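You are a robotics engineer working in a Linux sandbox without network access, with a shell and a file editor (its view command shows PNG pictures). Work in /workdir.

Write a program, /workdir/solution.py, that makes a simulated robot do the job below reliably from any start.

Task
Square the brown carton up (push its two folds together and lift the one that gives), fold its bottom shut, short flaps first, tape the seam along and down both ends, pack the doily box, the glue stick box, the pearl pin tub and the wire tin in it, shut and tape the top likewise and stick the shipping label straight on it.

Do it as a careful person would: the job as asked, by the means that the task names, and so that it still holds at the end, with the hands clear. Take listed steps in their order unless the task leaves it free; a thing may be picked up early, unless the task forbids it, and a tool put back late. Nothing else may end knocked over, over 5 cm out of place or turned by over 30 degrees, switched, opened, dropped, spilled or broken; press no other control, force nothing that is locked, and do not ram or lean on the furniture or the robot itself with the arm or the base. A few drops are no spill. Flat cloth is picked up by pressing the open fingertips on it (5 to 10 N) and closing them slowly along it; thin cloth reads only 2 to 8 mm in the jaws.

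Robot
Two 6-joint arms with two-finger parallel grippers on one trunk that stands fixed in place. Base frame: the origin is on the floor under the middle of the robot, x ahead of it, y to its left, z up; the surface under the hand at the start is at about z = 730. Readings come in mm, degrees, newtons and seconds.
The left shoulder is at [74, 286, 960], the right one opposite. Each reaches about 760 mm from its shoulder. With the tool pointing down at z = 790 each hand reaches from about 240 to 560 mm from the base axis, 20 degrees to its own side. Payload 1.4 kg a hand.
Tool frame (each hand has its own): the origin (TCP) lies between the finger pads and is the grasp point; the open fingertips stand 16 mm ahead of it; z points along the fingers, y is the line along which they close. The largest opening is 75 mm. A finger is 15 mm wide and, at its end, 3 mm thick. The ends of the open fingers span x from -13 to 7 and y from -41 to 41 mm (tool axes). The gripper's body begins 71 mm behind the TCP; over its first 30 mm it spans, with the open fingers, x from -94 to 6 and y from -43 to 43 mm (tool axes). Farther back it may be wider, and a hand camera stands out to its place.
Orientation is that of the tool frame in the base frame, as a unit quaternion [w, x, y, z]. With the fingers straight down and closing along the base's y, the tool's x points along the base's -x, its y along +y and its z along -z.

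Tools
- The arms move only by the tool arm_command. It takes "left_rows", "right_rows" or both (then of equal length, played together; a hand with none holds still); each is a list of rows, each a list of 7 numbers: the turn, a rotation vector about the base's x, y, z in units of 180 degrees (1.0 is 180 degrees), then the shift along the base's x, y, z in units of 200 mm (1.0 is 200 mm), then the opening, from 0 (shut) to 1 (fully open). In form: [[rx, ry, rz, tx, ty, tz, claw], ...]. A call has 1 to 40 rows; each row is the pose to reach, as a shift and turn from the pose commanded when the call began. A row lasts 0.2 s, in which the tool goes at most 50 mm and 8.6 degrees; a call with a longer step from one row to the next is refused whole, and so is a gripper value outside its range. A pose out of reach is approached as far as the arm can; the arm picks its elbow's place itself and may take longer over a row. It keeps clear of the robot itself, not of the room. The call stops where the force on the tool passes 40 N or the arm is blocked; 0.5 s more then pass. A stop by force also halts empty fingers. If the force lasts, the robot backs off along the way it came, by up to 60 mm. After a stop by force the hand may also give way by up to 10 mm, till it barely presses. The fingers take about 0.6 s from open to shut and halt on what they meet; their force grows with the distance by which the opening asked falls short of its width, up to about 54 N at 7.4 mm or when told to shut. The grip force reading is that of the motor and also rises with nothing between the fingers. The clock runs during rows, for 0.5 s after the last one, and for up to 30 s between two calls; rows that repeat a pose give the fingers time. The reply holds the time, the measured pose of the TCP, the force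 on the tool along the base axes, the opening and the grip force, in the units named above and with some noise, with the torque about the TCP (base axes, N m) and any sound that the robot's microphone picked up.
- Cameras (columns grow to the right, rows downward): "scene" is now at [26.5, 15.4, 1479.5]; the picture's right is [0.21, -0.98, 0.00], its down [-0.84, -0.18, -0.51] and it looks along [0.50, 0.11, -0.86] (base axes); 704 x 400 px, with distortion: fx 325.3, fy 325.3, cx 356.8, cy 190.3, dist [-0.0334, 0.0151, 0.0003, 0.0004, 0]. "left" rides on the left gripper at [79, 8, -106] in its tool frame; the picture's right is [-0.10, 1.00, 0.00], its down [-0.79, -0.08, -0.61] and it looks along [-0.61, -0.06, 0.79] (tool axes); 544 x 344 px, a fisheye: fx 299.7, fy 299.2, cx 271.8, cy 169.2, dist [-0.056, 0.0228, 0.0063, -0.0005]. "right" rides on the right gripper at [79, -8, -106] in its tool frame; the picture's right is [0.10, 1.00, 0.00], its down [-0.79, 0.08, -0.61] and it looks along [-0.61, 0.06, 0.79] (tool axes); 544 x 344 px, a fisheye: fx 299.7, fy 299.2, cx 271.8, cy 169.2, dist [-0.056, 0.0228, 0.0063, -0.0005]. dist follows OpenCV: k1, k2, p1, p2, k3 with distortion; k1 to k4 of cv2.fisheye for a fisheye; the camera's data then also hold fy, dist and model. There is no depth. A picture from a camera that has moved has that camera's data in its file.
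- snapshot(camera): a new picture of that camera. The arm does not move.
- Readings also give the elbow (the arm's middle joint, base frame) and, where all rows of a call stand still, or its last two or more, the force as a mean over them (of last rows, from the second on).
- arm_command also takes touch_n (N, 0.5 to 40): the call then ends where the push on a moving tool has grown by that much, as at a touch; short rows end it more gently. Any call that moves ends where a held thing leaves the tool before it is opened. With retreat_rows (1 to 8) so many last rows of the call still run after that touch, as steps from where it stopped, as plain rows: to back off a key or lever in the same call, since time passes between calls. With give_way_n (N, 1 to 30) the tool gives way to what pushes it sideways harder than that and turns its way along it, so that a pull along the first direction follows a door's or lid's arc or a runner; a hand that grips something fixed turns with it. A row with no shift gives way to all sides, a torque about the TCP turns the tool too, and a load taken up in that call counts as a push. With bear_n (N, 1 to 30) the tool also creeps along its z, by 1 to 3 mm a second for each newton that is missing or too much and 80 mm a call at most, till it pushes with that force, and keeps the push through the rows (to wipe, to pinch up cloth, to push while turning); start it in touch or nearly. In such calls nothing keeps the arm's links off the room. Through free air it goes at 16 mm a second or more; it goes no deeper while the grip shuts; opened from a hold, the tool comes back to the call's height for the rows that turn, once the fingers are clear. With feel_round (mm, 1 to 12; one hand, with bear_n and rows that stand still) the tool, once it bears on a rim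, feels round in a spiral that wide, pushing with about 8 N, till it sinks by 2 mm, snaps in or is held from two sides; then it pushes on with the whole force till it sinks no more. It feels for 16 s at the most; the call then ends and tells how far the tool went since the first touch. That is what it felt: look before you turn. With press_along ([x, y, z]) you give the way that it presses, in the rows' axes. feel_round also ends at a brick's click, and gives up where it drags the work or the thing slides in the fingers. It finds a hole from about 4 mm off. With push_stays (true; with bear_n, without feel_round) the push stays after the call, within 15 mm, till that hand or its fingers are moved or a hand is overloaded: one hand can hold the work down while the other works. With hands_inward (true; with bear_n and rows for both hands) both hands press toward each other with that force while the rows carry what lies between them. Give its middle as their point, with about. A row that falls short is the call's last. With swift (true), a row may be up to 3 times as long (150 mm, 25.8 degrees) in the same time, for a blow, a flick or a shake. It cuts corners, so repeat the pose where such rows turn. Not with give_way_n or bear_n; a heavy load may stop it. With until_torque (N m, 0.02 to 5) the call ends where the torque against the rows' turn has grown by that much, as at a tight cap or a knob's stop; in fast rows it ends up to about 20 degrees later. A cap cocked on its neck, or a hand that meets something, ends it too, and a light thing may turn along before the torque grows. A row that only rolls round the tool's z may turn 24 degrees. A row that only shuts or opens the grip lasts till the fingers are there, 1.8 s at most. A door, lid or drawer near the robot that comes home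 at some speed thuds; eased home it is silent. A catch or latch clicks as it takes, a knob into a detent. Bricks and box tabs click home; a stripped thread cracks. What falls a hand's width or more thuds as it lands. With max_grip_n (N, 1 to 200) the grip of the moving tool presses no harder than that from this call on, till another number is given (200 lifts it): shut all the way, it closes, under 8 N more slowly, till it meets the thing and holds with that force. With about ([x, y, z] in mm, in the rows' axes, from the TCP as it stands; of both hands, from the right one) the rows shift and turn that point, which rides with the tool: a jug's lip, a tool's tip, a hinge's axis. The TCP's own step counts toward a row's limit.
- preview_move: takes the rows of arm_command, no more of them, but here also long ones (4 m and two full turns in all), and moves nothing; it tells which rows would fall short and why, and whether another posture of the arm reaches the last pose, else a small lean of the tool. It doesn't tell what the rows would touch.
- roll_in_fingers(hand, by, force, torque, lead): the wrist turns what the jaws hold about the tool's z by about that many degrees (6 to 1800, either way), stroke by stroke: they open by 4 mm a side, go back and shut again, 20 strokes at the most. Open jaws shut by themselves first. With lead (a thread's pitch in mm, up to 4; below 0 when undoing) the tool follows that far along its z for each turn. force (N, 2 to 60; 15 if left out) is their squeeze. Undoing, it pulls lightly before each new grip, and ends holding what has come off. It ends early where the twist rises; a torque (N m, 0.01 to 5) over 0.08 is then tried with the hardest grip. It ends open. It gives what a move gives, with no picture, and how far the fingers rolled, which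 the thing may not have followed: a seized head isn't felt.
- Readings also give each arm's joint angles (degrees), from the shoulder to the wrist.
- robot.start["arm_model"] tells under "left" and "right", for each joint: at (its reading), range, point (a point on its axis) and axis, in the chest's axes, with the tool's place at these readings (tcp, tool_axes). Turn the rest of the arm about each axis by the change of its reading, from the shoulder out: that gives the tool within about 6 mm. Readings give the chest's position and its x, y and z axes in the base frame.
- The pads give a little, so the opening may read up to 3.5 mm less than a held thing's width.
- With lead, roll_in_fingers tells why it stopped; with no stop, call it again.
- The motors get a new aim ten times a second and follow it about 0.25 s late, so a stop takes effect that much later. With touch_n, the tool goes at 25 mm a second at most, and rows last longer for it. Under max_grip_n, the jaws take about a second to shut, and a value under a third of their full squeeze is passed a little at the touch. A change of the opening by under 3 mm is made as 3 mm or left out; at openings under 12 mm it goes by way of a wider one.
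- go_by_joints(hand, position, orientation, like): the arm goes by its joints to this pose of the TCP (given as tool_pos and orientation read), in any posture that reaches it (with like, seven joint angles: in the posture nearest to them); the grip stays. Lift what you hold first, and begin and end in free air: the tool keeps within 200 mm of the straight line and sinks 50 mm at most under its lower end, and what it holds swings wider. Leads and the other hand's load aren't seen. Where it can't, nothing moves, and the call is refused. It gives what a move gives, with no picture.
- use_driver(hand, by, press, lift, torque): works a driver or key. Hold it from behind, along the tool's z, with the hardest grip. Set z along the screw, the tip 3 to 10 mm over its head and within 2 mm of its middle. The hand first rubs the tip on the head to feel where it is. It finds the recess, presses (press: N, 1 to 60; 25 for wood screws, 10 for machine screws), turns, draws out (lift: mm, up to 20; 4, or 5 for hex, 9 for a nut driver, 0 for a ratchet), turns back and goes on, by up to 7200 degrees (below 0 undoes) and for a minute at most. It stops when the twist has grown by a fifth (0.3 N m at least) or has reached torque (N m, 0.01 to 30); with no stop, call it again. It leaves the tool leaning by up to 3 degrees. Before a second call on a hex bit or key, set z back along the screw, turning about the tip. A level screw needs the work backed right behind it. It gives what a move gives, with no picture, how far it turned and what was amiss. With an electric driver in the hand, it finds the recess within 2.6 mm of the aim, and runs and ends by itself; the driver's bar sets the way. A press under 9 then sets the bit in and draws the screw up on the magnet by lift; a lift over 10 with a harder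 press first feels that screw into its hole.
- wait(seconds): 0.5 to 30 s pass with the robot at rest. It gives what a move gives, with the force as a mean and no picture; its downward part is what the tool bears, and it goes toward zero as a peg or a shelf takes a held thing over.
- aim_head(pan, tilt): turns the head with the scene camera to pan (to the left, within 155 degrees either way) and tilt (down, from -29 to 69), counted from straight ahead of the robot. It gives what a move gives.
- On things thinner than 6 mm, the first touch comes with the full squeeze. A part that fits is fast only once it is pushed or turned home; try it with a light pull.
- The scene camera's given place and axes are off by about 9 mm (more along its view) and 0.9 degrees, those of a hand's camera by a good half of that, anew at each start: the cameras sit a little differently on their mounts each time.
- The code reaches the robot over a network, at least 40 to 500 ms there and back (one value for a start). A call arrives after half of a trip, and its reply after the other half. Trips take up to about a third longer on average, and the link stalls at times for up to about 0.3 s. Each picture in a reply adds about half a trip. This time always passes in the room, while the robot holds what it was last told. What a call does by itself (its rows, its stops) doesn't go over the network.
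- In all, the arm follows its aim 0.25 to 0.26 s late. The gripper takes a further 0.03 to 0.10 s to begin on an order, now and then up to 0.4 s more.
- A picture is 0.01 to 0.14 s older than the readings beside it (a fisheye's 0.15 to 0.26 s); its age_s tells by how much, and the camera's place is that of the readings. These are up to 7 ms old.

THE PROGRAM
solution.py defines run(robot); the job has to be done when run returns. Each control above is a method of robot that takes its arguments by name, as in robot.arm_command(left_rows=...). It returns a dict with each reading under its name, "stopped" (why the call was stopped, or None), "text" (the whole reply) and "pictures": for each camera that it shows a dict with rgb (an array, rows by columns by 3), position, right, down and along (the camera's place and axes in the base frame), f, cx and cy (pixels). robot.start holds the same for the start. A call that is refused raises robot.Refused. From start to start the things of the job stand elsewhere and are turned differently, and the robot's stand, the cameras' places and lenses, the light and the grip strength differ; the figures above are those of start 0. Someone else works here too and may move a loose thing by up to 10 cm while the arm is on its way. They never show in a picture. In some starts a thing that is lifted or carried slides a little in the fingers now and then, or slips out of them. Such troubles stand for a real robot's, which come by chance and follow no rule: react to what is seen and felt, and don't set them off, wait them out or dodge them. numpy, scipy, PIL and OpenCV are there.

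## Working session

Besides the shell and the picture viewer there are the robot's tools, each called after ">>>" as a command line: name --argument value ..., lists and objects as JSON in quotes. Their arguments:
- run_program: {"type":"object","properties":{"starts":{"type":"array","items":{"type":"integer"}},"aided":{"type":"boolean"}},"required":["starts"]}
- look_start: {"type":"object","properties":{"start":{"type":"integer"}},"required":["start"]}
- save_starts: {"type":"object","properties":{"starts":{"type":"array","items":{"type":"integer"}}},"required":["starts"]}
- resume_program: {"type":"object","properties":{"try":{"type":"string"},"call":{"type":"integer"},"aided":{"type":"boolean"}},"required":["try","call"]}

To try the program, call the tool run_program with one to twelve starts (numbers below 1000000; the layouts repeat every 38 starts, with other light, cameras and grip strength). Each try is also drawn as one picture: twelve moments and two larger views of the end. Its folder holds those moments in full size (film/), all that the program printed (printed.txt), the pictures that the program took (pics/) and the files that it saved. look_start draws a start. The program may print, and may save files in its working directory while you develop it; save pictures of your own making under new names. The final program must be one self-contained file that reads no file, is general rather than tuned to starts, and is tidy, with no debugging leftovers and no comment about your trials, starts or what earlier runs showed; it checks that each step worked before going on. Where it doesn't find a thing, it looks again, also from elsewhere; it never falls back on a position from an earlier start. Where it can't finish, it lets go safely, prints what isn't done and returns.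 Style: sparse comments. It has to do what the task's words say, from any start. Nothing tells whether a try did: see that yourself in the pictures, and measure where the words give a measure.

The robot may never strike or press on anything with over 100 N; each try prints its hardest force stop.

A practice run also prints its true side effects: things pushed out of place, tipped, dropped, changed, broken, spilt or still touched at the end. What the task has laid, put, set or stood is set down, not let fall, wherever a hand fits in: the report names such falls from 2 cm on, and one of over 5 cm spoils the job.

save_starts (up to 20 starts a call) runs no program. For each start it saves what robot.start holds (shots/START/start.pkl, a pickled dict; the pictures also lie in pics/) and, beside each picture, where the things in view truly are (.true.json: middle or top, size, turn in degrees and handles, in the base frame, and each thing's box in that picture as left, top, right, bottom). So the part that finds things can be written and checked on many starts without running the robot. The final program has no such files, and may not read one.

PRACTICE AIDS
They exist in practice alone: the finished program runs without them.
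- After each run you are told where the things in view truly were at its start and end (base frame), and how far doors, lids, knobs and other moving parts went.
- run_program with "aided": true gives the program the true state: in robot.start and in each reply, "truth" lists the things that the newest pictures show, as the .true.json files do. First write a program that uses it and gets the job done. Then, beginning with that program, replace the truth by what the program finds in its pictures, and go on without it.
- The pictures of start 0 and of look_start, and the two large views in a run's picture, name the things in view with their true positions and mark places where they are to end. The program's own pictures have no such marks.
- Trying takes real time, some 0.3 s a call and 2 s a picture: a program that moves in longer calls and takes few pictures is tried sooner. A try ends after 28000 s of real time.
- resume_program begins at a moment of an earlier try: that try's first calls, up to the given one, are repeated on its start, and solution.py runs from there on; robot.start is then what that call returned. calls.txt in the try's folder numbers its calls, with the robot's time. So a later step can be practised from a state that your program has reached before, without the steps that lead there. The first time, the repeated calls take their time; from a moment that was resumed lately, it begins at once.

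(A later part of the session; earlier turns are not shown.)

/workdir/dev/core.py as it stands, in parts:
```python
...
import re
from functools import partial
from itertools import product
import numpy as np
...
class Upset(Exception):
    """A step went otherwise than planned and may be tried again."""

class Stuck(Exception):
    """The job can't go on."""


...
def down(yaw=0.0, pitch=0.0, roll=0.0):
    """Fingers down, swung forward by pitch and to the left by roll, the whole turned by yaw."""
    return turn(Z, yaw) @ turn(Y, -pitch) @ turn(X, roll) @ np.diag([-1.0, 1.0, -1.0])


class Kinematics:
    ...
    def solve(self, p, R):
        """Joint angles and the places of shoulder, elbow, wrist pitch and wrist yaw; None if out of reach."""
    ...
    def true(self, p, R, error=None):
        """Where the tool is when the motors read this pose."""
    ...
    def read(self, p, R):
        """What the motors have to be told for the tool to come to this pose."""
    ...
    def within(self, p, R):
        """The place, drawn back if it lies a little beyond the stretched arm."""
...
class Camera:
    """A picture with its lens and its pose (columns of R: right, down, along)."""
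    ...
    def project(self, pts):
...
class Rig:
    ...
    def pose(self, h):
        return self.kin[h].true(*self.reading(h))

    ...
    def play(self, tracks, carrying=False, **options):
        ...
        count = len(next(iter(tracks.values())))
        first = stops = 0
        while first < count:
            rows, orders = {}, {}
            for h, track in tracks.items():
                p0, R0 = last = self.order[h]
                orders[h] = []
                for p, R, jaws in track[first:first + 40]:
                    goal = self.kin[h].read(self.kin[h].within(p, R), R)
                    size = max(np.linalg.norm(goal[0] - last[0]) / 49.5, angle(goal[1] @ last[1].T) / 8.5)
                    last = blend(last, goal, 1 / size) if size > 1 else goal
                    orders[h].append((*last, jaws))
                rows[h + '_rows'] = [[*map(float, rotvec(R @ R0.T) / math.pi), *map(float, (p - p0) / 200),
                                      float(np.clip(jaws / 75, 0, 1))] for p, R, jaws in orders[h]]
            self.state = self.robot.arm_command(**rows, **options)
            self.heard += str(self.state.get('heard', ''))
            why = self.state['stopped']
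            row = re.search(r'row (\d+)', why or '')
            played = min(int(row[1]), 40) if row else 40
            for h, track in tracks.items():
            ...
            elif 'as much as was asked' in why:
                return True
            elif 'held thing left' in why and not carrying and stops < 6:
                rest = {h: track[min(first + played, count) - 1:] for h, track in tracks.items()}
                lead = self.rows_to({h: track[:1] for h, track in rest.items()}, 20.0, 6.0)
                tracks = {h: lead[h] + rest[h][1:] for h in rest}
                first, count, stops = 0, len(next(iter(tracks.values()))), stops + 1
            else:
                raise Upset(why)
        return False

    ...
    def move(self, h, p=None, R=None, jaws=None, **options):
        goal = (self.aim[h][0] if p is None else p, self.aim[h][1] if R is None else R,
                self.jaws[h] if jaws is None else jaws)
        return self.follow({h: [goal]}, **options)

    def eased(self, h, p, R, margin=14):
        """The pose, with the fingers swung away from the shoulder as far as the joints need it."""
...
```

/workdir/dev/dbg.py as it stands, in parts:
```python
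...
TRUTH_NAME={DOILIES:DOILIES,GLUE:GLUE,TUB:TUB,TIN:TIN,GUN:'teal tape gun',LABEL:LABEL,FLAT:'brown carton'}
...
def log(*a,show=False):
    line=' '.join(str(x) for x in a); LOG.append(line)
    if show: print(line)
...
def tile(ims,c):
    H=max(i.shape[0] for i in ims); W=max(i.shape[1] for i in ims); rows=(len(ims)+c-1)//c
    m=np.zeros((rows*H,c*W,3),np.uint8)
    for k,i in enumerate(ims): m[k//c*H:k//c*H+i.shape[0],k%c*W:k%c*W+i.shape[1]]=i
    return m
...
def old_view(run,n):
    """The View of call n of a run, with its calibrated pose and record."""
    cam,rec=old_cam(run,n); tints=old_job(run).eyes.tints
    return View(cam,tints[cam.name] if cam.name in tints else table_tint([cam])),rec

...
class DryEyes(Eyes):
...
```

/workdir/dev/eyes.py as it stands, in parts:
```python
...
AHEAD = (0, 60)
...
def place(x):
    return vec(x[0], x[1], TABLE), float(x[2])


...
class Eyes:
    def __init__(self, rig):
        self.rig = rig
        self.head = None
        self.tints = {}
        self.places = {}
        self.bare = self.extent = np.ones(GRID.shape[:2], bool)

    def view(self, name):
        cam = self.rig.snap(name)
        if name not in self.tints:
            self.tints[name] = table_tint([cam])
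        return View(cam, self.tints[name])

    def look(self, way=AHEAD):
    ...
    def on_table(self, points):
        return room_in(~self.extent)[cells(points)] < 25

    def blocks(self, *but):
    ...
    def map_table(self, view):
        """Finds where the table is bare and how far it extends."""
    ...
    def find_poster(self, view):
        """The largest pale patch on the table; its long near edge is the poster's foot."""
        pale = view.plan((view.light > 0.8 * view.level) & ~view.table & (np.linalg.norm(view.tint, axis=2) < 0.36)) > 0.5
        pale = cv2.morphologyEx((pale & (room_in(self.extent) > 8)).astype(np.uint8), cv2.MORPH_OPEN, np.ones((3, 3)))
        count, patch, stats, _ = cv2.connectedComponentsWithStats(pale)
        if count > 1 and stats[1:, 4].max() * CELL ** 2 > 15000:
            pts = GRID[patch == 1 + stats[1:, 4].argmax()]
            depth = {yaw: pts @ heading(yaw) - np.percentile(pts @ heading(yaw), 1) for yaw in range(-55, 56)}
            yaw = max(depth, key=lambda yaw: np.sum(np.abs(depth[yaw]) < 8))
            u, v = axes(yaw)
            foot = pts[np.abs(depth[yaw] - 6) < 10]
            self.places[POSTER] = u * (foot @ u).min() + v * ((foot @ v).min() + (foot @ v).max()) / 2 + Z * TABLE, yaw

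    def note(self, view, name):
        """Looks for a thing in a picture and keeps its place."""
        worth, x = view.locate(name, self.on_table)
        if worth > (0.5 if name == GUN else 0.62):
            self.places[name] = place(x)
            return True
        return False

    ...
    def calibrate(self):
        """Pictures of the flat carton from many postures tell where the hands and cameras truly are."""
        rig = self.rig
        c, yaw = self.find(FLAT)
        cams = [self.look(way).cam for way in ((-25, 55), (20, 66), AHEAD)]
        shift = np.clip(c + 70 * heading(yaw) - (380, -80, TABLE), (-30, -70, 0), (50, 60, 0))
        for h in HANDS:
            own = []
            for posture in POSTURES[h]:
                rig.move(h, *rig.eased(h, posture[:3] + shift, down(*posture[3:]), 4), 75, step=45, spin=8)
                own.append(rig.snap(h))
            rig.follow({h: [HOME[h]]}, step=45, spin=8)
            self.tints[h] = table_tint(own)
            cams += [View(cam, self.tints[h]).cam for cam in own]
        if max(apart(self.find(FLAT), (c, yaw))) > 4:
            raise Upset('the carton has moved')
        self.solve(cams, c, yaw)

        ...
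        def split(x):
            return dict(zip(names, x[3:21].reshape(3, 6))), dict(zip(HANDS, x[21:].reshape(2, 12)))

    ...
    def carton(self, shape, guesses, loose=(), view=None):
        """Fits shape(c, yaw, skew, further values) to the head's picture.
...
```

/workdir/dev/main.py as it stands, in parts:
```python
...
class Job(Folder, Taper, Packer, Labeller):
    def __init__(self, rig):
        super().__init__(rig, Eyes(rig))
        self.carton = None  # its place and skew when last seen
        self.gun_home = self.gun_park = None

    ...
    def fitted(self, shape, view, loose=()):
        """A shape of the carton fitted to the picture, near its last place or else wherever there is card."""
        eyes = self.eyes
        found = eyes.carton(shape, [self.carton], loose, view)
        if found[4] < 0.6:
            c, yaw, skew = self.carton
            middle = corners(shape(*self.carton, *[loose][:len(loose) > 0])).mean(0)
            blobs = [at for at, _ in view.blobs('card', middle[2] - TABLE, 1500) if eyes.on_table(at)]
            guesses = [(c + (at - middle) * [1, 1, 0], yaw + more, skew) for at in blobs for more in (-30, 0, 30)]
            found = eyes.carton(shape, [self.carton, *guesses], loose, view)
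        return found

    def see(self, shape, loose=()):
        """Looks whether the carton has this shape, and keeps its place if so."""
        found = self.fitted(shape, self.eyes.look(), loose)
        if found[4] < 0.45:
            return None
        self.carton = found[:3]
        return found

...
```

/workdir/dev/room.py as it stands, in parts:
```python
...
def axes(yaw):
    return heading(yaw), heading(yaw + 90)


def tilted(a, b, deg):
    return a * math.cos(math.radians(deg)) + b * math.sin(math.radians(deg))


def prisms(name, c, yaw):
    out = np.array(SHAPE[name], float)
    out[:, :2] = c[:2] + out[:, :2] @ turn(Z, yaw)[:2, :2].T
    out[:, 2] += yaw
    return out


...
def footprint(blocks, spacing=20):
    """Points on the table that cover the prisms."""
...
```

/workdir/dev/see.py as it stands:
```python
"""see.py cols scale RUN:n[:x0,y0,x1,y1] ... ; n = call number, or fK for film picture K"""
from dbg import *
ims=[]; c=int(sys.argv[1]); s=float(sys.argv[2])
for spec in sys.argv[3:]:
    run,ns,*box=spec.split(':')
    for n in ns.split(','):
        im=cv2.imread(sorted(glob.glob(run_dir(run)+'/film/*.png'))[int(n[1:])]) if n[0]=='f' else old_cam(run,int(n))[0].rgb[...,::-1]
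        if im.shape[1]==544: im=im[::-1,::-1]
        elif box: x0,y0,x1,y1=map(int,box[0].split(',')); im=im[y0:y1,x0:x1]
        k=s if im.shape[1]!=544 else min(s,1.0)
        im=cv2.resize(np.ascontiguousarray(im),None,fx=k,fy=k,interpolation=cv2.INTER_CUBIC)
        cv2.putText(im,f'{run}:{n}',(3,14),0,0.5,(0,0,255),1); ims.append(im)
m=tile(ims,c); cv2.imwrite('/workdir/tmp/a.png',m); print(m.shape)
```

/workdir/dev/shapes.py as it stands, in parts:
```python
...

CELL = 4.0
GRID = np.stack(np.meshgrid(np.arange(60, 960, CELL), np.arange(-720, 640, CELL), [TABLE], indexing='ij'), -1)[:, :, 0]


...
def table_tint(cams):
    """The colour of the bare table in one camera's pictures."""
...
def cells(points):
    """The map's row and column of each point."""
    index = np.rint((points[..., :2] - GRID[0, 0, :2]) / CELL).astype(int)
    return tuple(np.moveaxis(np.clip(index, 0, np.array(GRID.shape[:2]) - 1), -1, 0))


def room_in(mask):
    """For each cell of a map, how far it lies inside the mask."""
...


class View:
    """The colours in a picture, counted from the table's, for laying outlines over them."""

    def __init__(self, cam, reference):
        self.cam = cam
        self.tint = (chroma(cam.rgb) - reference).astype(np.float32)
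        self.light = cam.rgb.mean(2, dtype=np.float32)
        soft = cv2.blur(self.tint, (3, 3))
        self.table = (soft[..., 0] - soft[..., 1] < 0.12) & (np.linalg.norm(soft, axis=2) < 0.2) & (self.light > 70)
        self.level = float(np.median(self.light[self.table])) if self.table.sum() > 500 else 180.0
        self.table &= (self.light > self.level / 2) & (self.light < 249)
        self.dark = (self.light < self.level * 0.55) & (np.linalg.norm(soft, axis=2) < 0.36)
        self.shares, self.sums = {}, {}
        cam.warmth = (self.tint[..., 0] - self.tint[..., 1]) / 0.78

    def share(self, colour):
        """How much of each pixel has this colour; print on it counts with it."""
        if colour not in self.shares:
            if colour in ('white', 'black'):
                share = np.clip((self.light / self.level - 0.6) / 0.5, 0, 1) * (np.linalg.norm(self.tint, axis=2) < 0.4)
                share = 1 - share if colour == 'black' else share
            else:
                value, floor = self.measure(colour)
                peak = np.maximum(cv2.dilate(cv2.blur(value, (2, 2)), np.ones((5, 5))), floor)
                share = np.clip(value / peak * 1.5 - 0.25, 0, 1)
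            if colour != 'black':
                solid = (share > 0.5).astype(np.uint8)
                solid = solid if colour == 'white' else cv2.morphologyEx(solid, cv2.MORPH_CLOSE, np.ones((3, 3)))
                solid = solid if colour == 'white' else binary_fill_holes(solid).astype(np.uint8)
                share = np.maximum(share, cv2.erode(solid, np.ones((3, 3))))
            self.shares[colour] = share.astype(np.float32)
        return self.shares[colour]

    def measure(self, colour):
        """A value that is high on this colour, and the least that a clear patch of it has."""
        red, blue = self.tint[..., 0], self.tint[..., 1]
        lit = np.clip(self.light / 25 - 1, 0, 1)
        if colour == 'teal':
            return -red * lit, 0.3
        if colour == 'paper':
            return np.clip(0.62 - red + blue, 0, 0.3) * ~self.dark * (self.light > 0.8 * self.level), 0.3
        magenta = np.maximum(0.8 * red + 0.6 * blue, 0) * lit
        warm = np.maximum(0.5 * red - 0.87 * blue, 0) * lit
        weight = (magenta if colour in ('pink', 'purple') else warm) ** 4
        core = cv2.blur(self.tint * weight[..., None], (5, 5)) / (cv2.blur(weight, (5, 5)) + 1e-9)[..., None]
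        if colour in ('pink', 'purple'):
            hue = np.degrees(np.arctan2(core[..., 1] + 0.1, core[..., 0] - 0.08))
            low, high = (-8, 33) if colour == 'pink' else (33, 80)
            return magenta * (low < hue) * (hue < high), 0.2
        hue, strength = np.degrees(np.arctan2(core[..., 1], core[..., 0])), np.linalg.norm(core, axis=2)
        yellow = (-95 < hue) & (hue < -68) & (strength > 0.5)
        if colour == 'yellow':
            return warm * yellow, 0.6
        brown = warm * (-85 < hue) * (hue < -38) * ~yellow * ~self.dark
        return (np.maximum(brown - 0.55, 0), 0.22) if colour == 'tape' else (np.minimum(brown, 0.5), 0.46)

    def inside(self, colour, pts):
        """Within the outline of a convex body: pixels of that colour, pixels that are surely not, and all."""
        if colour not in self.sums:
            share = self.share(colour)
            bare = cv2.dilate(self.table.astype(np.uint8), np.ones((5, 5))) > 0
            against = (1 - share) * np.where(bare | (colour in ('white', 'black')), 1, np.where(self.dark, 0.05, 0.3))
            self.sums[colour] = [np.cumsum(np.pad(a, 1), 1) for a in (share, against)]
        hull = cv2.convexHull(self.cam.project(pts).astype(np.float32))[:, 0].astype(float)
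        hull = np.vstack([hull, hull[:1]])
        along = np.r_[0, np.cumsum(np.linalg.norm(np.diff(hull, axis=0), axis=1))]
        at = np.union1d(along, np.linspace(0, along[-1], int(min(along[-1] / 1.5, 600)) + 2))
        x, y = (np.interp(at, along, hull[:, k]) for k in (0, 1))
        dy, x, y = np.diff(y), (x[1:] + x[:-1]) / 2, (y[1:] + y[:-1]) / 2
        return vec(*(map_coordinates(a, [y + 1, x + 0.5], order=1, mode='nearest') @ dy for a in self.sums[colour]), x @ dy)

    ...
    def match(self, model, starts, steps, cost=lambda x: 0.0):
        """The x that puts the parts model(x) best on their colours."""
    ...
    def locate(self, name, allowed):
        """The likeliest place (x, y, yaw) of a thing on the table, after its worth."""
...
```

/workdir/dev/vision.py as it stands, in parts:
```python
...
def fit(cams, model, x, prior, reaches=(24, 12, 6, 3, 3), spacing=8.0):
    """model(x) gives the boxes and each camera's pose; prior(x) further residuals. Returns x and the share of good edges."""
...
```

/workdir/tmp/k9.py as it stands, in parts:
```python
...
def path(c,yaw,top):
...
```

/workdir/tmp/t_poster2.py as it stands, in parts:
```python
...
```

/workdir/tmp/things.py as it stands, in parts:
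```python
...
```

```bash
cd /workdir/dev; cat > lg.sh <<'E'
#!/bin/bash
# lg.sh RUN_START from to [pattern] : log lines between call numbers
d=$(ls -d /workdir/runs/${1/_/_start}); awk -v a=$2 -v b=$3 '{ if (match($0,/[#@][0-9]+/)) n=substr($0,RSTART+1,RLENGTH-1)+0; if (n>=a && n<=b) print }' $d/log.txt | grep -E "${4:-.}" | cut -c1-${W:-200}
E
chmod +x lg.sh; ./lg.sh 096_5 118 128; echo; ./lg.sh 096_4 144 147 '^@'; echo; ./lg.sh 096_1 150 170; python3 see.py 2 1.1 096_5:124 096_4:147 096_1:163,166
```

```text
  #118 stand_up:160<stand:134 {'max_grip_n': 30} L [391.6 -16.  953.1] F[-0.9  0.7 -1.8] o23.7   
  #119 stand_up:161<stand:134 {'max_grip_n': 30} L [392.1 -16.2 953.1] F[-0.2  0.6  0.3] o3.0   
  #120 stand_up:162<stand:134  L [447.    5.6 980. ] F[ 2.7 -3.1  1. ] o3.0   
  #121 touch_down:51<stand_up:164 {'touch_n': 6} L [445.9   3.3 937.6] F[-2.3  0.9 -0.5] o3.0  stopped in row 14 (left hand): touch [line] 
  #122 stand_up:165<stand:134 {'max_grip_n': 200} L [445.8   3.1 937.6] F[-1.7  0.4 -0.7] o49.6   
  #123 stand_up:166<stand:134  L [426.1  23.6 990.1] F[-0.4  0.3 -1.6] o49.6   
  #124 home:74<stand:135  L [ 287.2  400.7 1002.4] F[-0.4 -0.5 -1.6] o49.6   
@125 carton [456.8 -62.6] -40.4 skew 81.4 [  0. -33.   0. -44.] agree -0.20 err [47.2 -2.1] 4.6 4.0 | c[349, -99, 846] y-45 t90 lw=77 0.2s
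@125 carton [ -42.4 -518.3] -14.9 skew 85.0 [4.  4.2 0.  3.5] agree 0.84 err [-452.  -457.7] 30.1 7.6 | c[349, -99, 846] y-45 t90 lw=77 0.3s
== 3 folding the bottom shut call 125 t218 | c[349, -99, 846] y-45 t90 lw=77
@126 carton [ -50.4 -514.5] -15.2 skew 82.0 [0. 0. 0. 0.] agree 0.85 err [-460. -454.] 29.8 4.6 | c[349, -99, 846] y-45 t90 lw=77 0.1s
  ? #127 go:261<carry:267 margin -99 gap -99 plate 121
  #127 go:261<carry:267  L [  80.5   32.3 1015.6] F[5.8 7.5 0.1] o29.6 R [ 186.8 -503.7 1015.9] F[ 0.5 -1.   0.6] o5.2   {'left hand out of reach, approached as far as the arm can': "row 11 (row 11: t
!! #127 Upset out of reach go:261<carry:267
  #128 withdraw:35<attempt:17 {'max_grip_n': 200} L [  80.1   33.1 1015.7] F[9.1 7.3 3.6] o41.4 R [ 274.9 -456.5  999. ] F[ 0.  -0.2  0.6] o17.4   

@147 carton [418.8 -62.2] -43.8 skew 84.8 [90.  90.  51.8 26. ] agree 0.54 err [1.6 1.5] 0.2 -2.5 | c[365, -113, 846] y-44 t90 bbf=50 fbf=53 lbf=89 lw=87 rbf=92 0.1s
@147 carton [107.7 481.1] -15.2 skew 10.5 [98.  50.  46.  60.8] agree 0.00 err [-309.6  544.9] 28.8 -76.8 | c[365, -113, 846] y-44 t90 bbf=50 fbf=53 lbf=89 lw=87 rbf=92 0.4s

@150 locate wire tin worth 0.83 [ 689.1 -341.9    0. ] err [ 6.1 -3.9] 0.0 0.0s
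  #151 take:41<relocate:124  R [ 683.2 -346.8  799.4] F[ 5.1 -0.9  0.7] o72.3   
  #152 view:35<confirm:108 {'seconds': 0.5} L [ 274.5  406.2 1000.7] F[0.9 0.7 0. ] o0.0 R [ 682.1 -346.9  797.8] F[ 2.8 -0.7  0.7] o72.3   
@153 confirm wire tin  err [ 5.1 -2.8] 0.0
  #154 take:46<relocate:124 {'touch_n': 12} R [ 684.5 -343.7  755.9] F[0.6 0.3 1.5] o72.3   
  #155 take:50<relocate:124 {'max_grip_n': 7} R [ 684.2 -343.8  755.1] F[-1.1 -0.2  0.7] o50.4   
  #156 take:51<relocate:124 {'max_grip_n': 18} R [ 684.2 -343.8  755.1] F[-0.9  0.3  0.2] o50.1   
  #157 take:57<relocate:124  R [ 680.8 -344.1  775. ] F[-0.7  0.2 -1.3] o50.1   
@157 spot (array([ 556., -320.,  730.]), -2.297529878454577, 25) 0.2s
  #158 set_down:107<relocate:126  R [ 550.9 -322.1  767.1] F[-2.9 -0.5  0.2] o50.1   
  #159 set_down:108<relocate:126 {'touch_n': 6} R [ 555.2 -321.2  754.9] F[0.2 0.4 0.1] o50.1  stopped in row 5 (right hand): touch [line] 
  #160 set_down:109<relocate:126 {'max_grip_n': 200} R [ 553.  -321.3  753.7] F[ 1.2 -0.8 -1.2] o72.9   
  #161 set_down:112<relocate:126  R [ 553.  -321.4  873.8] F[-2.3  0.7 -1.1] o72.9   
  #162 home:74<relocate:127  R [ 267.1 -442.5 1001.5] F[ 1.3 -0.5  0.4] o72.9   
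@163 locate pearl pin tub worth 0.86 [ 771.5 -388.8    0. ] err [ 2.5 -3.8] 0.0 0.0s
  #164 take:41<relocate:124  R [ 763.9 -397.1  808.3] F[0.5 0.1 0.7] o72.9   
  #165 view:35<confirm:108 {'seconds': 0.5} L [ 274.8  406.  1000.8] F[-0.5 -0.2 -0.2] o0.0 R [ 763.8 -397.1  808.2] F[ 0.6 -0.4  0.4] o72.9   
!! #166 Upset the pearl pin tub has moved confirm:114<take:42
@166 confirm pearl pin tub the pearl pin tub has moved err [ 2.5 -3.8] 0.0
  #167 withdraw:35<attempt:17 {'max_grip_n': 200} L [272.7 403.8 998.5] F[1.  0.9 0.9] o12.0 R [ 760.9 -398.2  804.5] F[ 0.  -0.1 -0.6] o72.9   
  #168 withdraw:36<attempt:17  L [272.7 403.8 998.5] F[ 0.9 -0.9  1.2] o12.0 R [ 741.8 -393.9  848.3] F[ 7.1 -0.1 -1.5] o72.9   
  #169 home:74<withdraw:38  R [ 270.1 -440.7  995.8] F[ 0.6 -0.4  1. ] o72.9   
@170 locate tape gun worth 0.83 [ 508.6 -485.6   21. ] err [ 1.6 -0.6] 0.0 0.4s
@170 parking (array([ 487., -479.,  730.]), 56) 0.2sTraceback (most recent call last):
  File "/workdir/dev/see.py", line 7, in <module>
    im=cv2.imread(sorted(glob.glob(run_dir(run)+'/film/*.png'))[int(n[1:])]) if n[0]=='f' else old_cam(run,int(n))[0].rgb[...,::-1]
                                                                                               ~~~~~~~^^^^^^^^^^^^
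  File "/workdir/dev/dbg.py", line 187, in old_cam
    d=run_dir(run); V=pickle.load(open(d+'/views.pkl','rb')); rec=V[n]
                                                                  ~^^^
KeyError: 124
```

View /workdir/tmp/a.png

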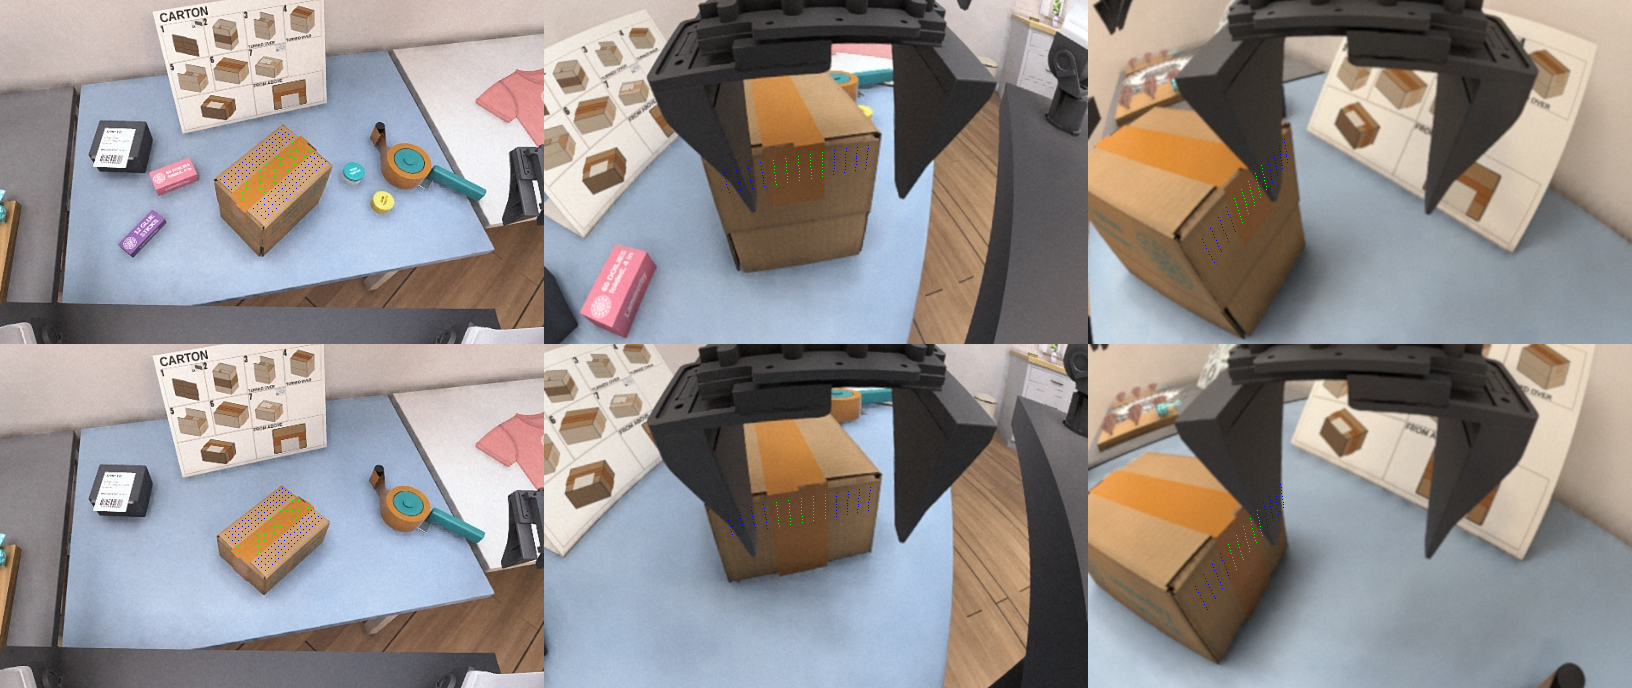

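```bash
cd /workdir/dev; cat > mask.py <<'E'
"""mask.py colour RUN:n ... : picture beside the colour's share"""
from dbg import *
ims=[]
for spec in sys.argv[2:]:
    run,n=spec.split(':'); view,rec=old_view(run,int(n)); a=view.cam.rgb[...,::-1]
    m=np.stack([view.table*120,view.share(sys.argv[1])*255,view.dark*120],-1).astype(np.uint8)
    ims+=[np.ascontiguousarray(x[:344,90:634] if view.cam.name=='scene' else x[::-1,::-1]) for x in (a,m)]
    cv2.putText(ims[-2],spec,(3,14),0,0.5,(0,0,255),1)
cv2.imwrite('/workdir/tmp/a.png',tile(ims,2))
E
python3 mask.py card 096_5:125 096_4:147; cp ../tmp/a.png ../tmp/b.png; python3 mask.py teal 096_1:166;python3 -c "
import cv2,numpy as np
cv2.imwrite('/workdir/tmp/a.png',np.vstack([cv2.imread('/workdir/tmp/b.png'),cv2.imread('/workdir/tmp/a.png')]))"
```

```text
(no output)
```

View /workdir/tmp/a.png

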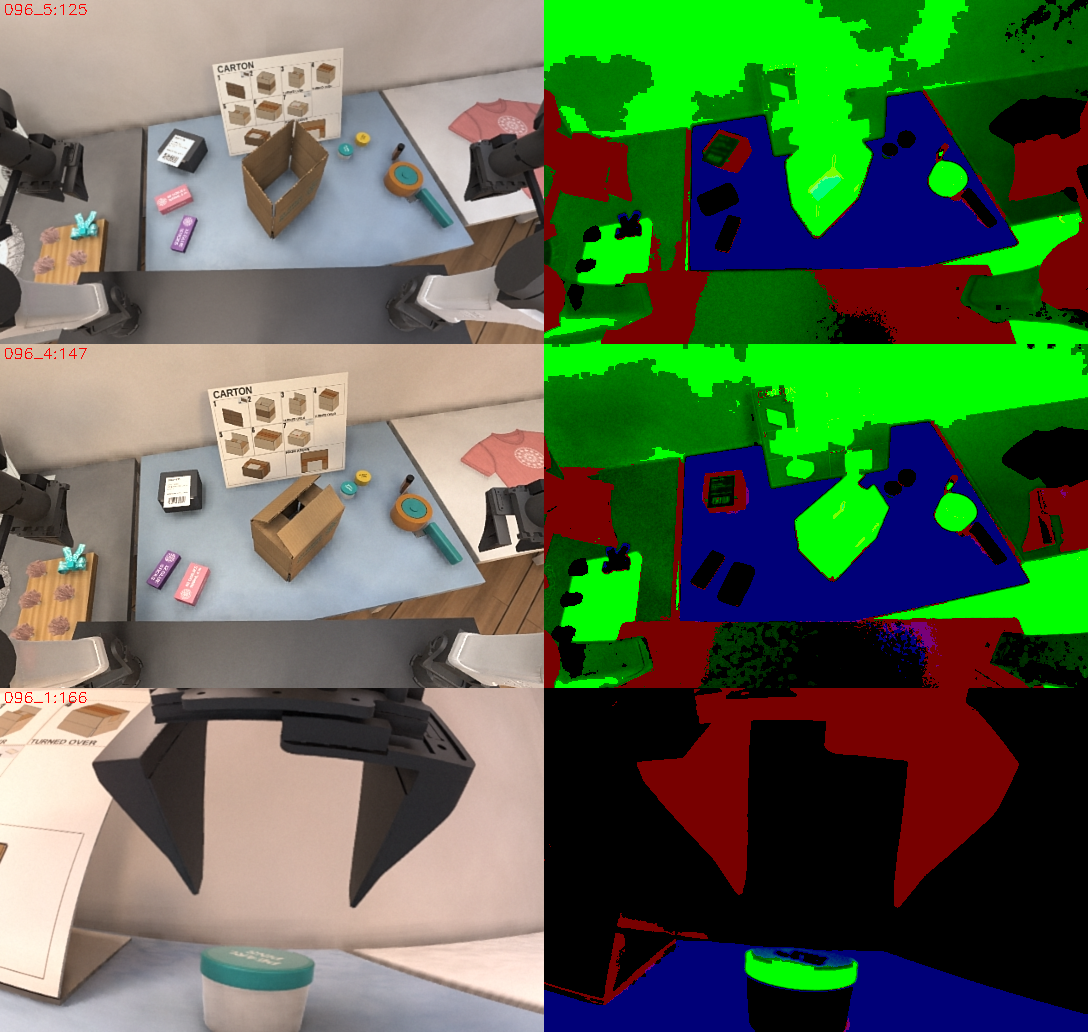

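```bash
cd /workdir/dev; cat > ../tmp/t_col.py <<'E'
import sys; sys.path.insert(0,'/workdir/dev'); sys.path.insert(0,'/workdir/tmp')
from dbg import *
from things import things
np.set_printoptions(precision=2)
def val(view,x,y): 
    t=view.tint[y-2:y+3,x-2:x+3].mean((0,1)); return f'{t} w{0.5*t[0]-0.87*t[1]:.2f} l{view.light[y-2:y+3,x-2:x+3].mean()/view.level:.2f}'
v,_=old_view('096_5',125)
for n,(x,y) in dict(paper=(280,70),wall=(280,30),wall2=(100,80),inL=(275,150),inR=(305,145),outL=(255,200),outR=(300,200),floor=(500,255)).items(): print(n,val(v,x+90,y))
v,_=old_view('096_1',166)
for n,(x,y) in dict(top=(220,267),top2=(295,268),band=(255,295),body=(255,325),table=(400,310)).items(): print(n,val(v,543-x,343-y))
o=[]
for s in range(38):
    st=pickle.load(open(f'/workdir/shots/{s}/start.pkl','rb')); cam=Camera(st['pictures']['scene'],'scene'); view=View(cam,table_tint([cam])); e=DryEyes(None); e.map_table(view); e.find_poster(view)
    warm=cv2.blur(0.5*view.tint[...,0]-0.87*view.tint[...,1],(3,3))
    w,x=view.locate(FLAT,e.on_table)
    def at(P): px=np.rint(cam.project(P)).astype(int); ok=(px>=0).all(1)&(px<(704,400)).all(1); px=px[ok]; k=~view.dark[px[:,1],px[:,0]]; return warm[px[k,1],px[k,0]]
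    card=at(footprint(prisms(FLAT,*place(x)),10))
    if POSTER not in e.places: continue
    c,yaw=e.places[POSTER]; u,v=axes(yaw)
    paper=at(np.array([c+v*a+tilted(Z,u,26)*b for a in range(-190,191,10) for b in range(10,280,10)]))
    o.append((s,*np.percentile(card,(25,50,75)),*np.percentile(paper,(25,50,65))))
o=np.array(o); print('min',o.min(0),'\nmax',o.max(0),'\nmed',np.median(o,0)); print(np.sort(o[:,2]),np.sort(o[:,5]))
E
python3 ../tmp/t_col.py
```

```text
paper [ 0.16 -0.18] w0.24 l1.11
wall [ 0.17 -0.17] w0.23 l1.03
wall2 [ 0.17 -0.16] w0.23 l1.06
inL [ 0.32 -0.39] w0.50 l0.41
inR [ 0.32 -0.41] w0.52 l0.52
outL [ 0.33 -0.42] w0.53 l0.55
outR [ 0.24 -0.34] w0.42 l0.48
floor [ 0.31 -0.31] w0.43 l0.49
top [-0.12 -0.15] w0.07 l0.83
top2 [-0.06 -0.14] w0.09 l0.87
band [-0.81 -0.09] w-0.33 l0.56
body [ 0.12 -0.12] w0.16 l0.97
table [0.01 0.  ] w0.01 l1.00
min [0.   0.29 0.31 0.5  0.18 0.19 0.23] 
max [37.    0.53  0.55  0.57  0.25  0.28  0.31] 
med [18.5   0.48  0.52  0.54  0.22  0.23  0.27]
[0.31 0.46 0.49 0.49 0.5  0.5  0.5  0.5  0.5  0.5  0.51 0.51 0.51 0.51 0.51 0.52 0.52 0.52 0.52 0.52 0.52 0.52 0.53 0.53 0.53 0.53 0.53 0.54 0.54 0.54 0.54 0.54 0.54 0.54 0.55 0.55] [0.19 0.19 0.21 0.21 0.22 0.22 0.22 0.22 0.22 0.22 0.22 0.22 0.23 0.23 0.23 0.23 0.23 0.23 0.23 0.24 0.24 0.24 0.24 0.25 0.25 0.25 0.25 0.25 0.25 0.26 0.26 0.26 0.26 0.26 0.27 0.28]
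```

```bash
cd /workdir/dev; cat > ../tmp/t_find.py <<'E'
import sys; sys.path.insert(0,'/workdir/dev'); sys.path.insert(0,'/workdir/tmp')
from dbg import *
from things import things
res={n:[] for n in (FLAT,GUN,LABEL,*SIZE)}
for s in range(38):
    st=pickle.load(open(f'/workdir/shots/{s}/start.pkl','rb')); cam=Camera(st['pictures']['scene'],'scene'); view=View(cam,table_tint([cam])); e=DryEyes(None); e.map_table(view)
    T={t['name']:t for t in json.load(open(f'/workdir/shots/{s}/pics/000_scene.true.json'))['things']}
    for n in res:
        t=T.get(TRUTH_NAME[n])
        if t:
            w,x=view.locate(n,e.on_table); res[n].append((round(w,2),s,round(np.hypot(*(x[:2]-t['centre'][:2])))))
for n,r in res.items():
    r=sorted(r); print(n,len(r),'median',r[len(r)//2][0],[(float(a),b,c) for a,b,c in r[:5]],'far',[(float(a),b,c) for a,b,c in r if c>35 and a>0.5])
E
python3 ../tmp/t_find.py > ../tmp/find0.txt; cat ../tmp/find0.txt
python3 - <<'E'
s=open('shapes.py').read()
s=s.replace('''    def __init__(self, cam, reference):
        self.cam = cam
''','''    def __init__(self, cam, reference, backdrop=False):
        self.cam, self.backdrop = cam, backdrop
''')
s=s.replace('''                value, floor = self.measure(colour)
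                peak = np.maximum(cv2.dilate(cv2.blur(value, (2, 2)), np.ones((5, 5))), floor)
                share = np.clip(value / peak * 1.5 - 0.25, 0, 1)
''','''                value, floor = self.measure(colour)
                pale = PALE if colour == 'card' else 0.0
                peak, low = (f(cv2.blur(value, (2, 2)), np.ones((5, 5))) for f in (cv2.dilate, cv2.erode))
                low = np.minimum(low, pale)
                share = np.clip((value - low) / (np.maximum(peak, floor) - low) * 1.5 - 0.25, 0, 1) * (peak > pale * 1.2)
''')
s=s.replace('''CELL = 4.0
''','''CELL = 4.0
PALE = 0.3  # paper and walls are less brown than this
''')
s=s.replace('''            return -red * lit, 0.3
''','''            glossy = np.minimum(-red - blue, 0.3) * (red < -0.03) * (self.light > 0.6 * self.level)
            return np.maximum(-red * lit, glossy), 0.3
''')
s=s.replace('''            self.sums[colour] = [np.cumsum(np.pad(a, 1), 1) for a in (share, against)]''','''            telling = np.logical_not(self.backdrop) if colour == 'card' else 1
            self.sums[colour] = [np.cumsum(np.pad(a * telling, 1), 1) for a in (share, against)]''')
open('shapes.py','w').write(s)

s=open('eyes.py').read()
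s=s.replace('''        self.bare = self.extent = np.ones(GRID.shape[:2], bool)
''','''        self.bare = self.extent = np.ones(GRID.shape[:2], bool)
        self.backdrop = False  # where the head's usual picture is brown without the carton
''')
s=s.replace('''        return View(cam, self.tints[name])
''','''        return View(cam, self.tints[name], self.backdrop if name == 'scene' and self.head == AHEAD else False)
''')
s=s.replace('''        return room_in(~self.extent)[cells(points)] < 25
''','''        return (room_in(~self.extent)[cells(points)] < 25) & (points[..., 0] > 130)
''')
s=s.replace('''        """The largest pale patch on the table; its long near edge is the poster's foot."""
''','''        """The largest pale patch on the table; its long near edge is the poster's foot."""
        brown = cv2.dilate((view.share('card') > 0.3).astype(np.uint8), np.ones((3, 3)))
        own = cv2.convexHull(view.cam.project(footprint(prisms(FLAT, *self.places[FLAT]) + (0, 0, 0, 50, 50, 0, 0))).astype(np.int32))
        self.backdrop = cv2.fillConvexPoly(brown, own, 0) > 0
''')
s=s.replace('''                rig.move(h, *rig.eased(h, posture[:3] + shift, down(*posture[3:]), 4), 75, step=45, spin=8)
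''','''                with suppress(Short):
                    rig.move(h, *rig.eased(h, posture[:3] + shift, down(*posture[3:]), 4), 75, step=45, spin=8)
''')
s=s.replace('(-30, -70, 0), (50, 60, 0))','(-5, -70, 0), (50, 60, 0))')
open('eyes.py','w').write(s)

s=open('core.py').read()
s=s.replace('''from functools import partial
''','''from contextlib import suppress
from functools import partial
''')
s=s.replace('''class Stuck(Exception):''','''class Short(Upset):
    """An arm didn't reach a pose."""


class Stuck(Exception):''')
s=s.replace('''                    goal = self.kin[h].read(self.kin[h].within(p, R), R)
''','''                    goal = self.kin[h].read(self.kin[h].within(p, R), R)
                    if self.kin[h].solve(*goal)[0] is None:
                        raise Short('out of reach')
''')
s=s.replace('''                raise Upset(why)
''','''                raise (Short if why == 'out of reach' else Upset)(why)
''')
open('core.py','w').write(s)

s=open('main.py').read()
old=s[s.index("            guesses = [(c + (at - middle)"):s.index("    def see(self")]
new='''            for at in blobs:
                guesses = [(c + (at - middle) * [1, 1, 0], yaw + more, skew) for more in (-30, 0, 30)]
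                found = max(found, eyes.carton(shape, guesses, loose, view), key=lambda fit: fit[4])
        return found

'''
s=s.replace(old,new)
open('main.py','w').write(s)
for f in ('../tmp/t_poster.py','../tmp/t_poster2.py'):
    s=open(f).read().replace('e.find_poster(view)','e.note(view,FLAT); FLAT in e.places and e.find_poster(view)'); open(f,'w').write(s)
E
python3 ../tmp/t_find.py
python3 mask.py card 096_5:125 096_4:147; cp ../tmp/a.png ../tmp/b.png; python3 mask.py teal 096_1:166;python3 -c "
import cv2,numpy as np
cv2.imwrite('/workdir/tmp/a.png',np.vstack([cv2.imread('/workdir/tmp/b.png'),cv2.imread('/workdir/tmp/a.png')]))"
```

```text
flat carton 37 median 0.96 [(0.92, 27, 18), (0.94, 2, 19), (0.94, 29, 13), (0.94, 37, 19), (0.95, 8, 10)] far [(0.96, 14, 566), (0.99, 5, 884), (1.0, 4, 968)]
tape gun 34 median 0.86 [(0.35, 6, 213), (0.36, 27, 242), (0.48, 3, 6), (0.54, 14, 16), (0.82, 7, 5)] far [(0.9, 4, 39)]
shipping label 38 median 0.95 [(0.82, 15, 6), (0.82, 34, 133), (0.88, 16, 746), (0.88, 27, 389), (0.88, 33, 868)] far [(0.82, 34, 133), (0.88, 16, 746), (0.88, 27, 389), (0.88, 33, 868), (0.89, 31, 478), (0.9, 21, 832), (0.92, 20, 114), (0.94, 26, 817), (0.95, 6, 390), (0.95, 12, 156), (0.95, 14, 39), (0.95, 24, 136), (0.95, 29, 795), (0.95, 36, 337), (0.97, 32, 377), (0.98, 0, 776), (0.98, 10, 763), (0.99, 8, 159)]
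doily box 38 median 0.96 [(0.68, 24, 40), (0.86, 27, 11), (0.87, 32, 16), (0.91, 5, 21), (0.91, 17, 14)] far [(0.68, 24, 40)]
glue stick box 38 median 0.91 [(0.0, 3, 815), (0.48, 15, 4), (0.76, 29, 13), (0.81, 18, 16), (0.86, 32, 16)] far [(0.96, 24, 38)]
pearl pin tub 38 median 0.89 [(0.72, 13, 232), (0.85, 6, 20), (0.85, 11, 4), (0.85, 37, 27), (0.86, 8, 10)] far [(0.72, 13, 232), (0.94, 4, 38)]
wire tin 38 median 0.85 [(0.0, 13, 758), (0.0, 23, 748), (0.0, 27, 742), (0.5, 18, 33), (0.52, 6, 21)] far [(0.88, 24, 38), (0.89, 4, 42)]
flat carton 37 median 0.96 [(0.85, 14, 22), (0.86, 4, 31), (0.92, 27, 18), (0.93, 29, 13), (0.93, 37, 18)] far []
tape gun 34 median 0.86 [(0.35, 6, 213), (0.36, 27, 243), (0.48, 3, 172), (0.55, 14, 16), (0.82, 37, 24)] far [(0.9, 4, 40)]
shipping label 38 median 0.95 [(0.82, 15, 6), (0.82, 34, 133), (0.88, 16, 746), (0.88, 27, 389), (0.88, 33, 868)] far [(0.82, 34, 133), (0.88, 16, 746), (0.88, 27, 389), (0.88, 33, 868), (0.89, 31, 478), (0.9, 21, 832), (0.92, 20, 114), (0.94, 26, 817), (0.95, 6, 390), (0.95, 12, 156), (0.95, 14, 39), (0.95, 24, 136), (0.95, 29, 795), (0.95, 36, 337), (0.97, 32, 377), (0.98, 0, 776), (0.98, 10, 763), (0.99, 8, 159)]
doily box 38 median 0.96 [(0.68, 24, 40), (0.86, 27, 11), (0.87, 32, 16), (0.91, 5, 21), (0.91, 17, 14)] far [(0.68, 24, 40)]
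glue stick box 38 median 0.91 [(0.0, 3, 815), (0.48, 15, 4), (0.76, 29, 13), (0.81, 18, 16), (0.86, 32, 16)] far [(0.96, 24, 38)]
pearl pin tub 38 median 0.89 [(0.71, 13, 232), (0.85, 6, 20), (0.85, 37, 28), (0.86, 11, 5), (0.87, 8, 10)] far [(0.71, 13, 232), (0.94, 4, 38)]
wire tin 38 median 0.85 [(0.0, 13, 758), (0.0, 23, 748), (0.0, 27, 742), (0.5, 18, 33), (0.52, 6, 21)] far [(0.88, 24, 38), (0.89, 4, 42)]
```

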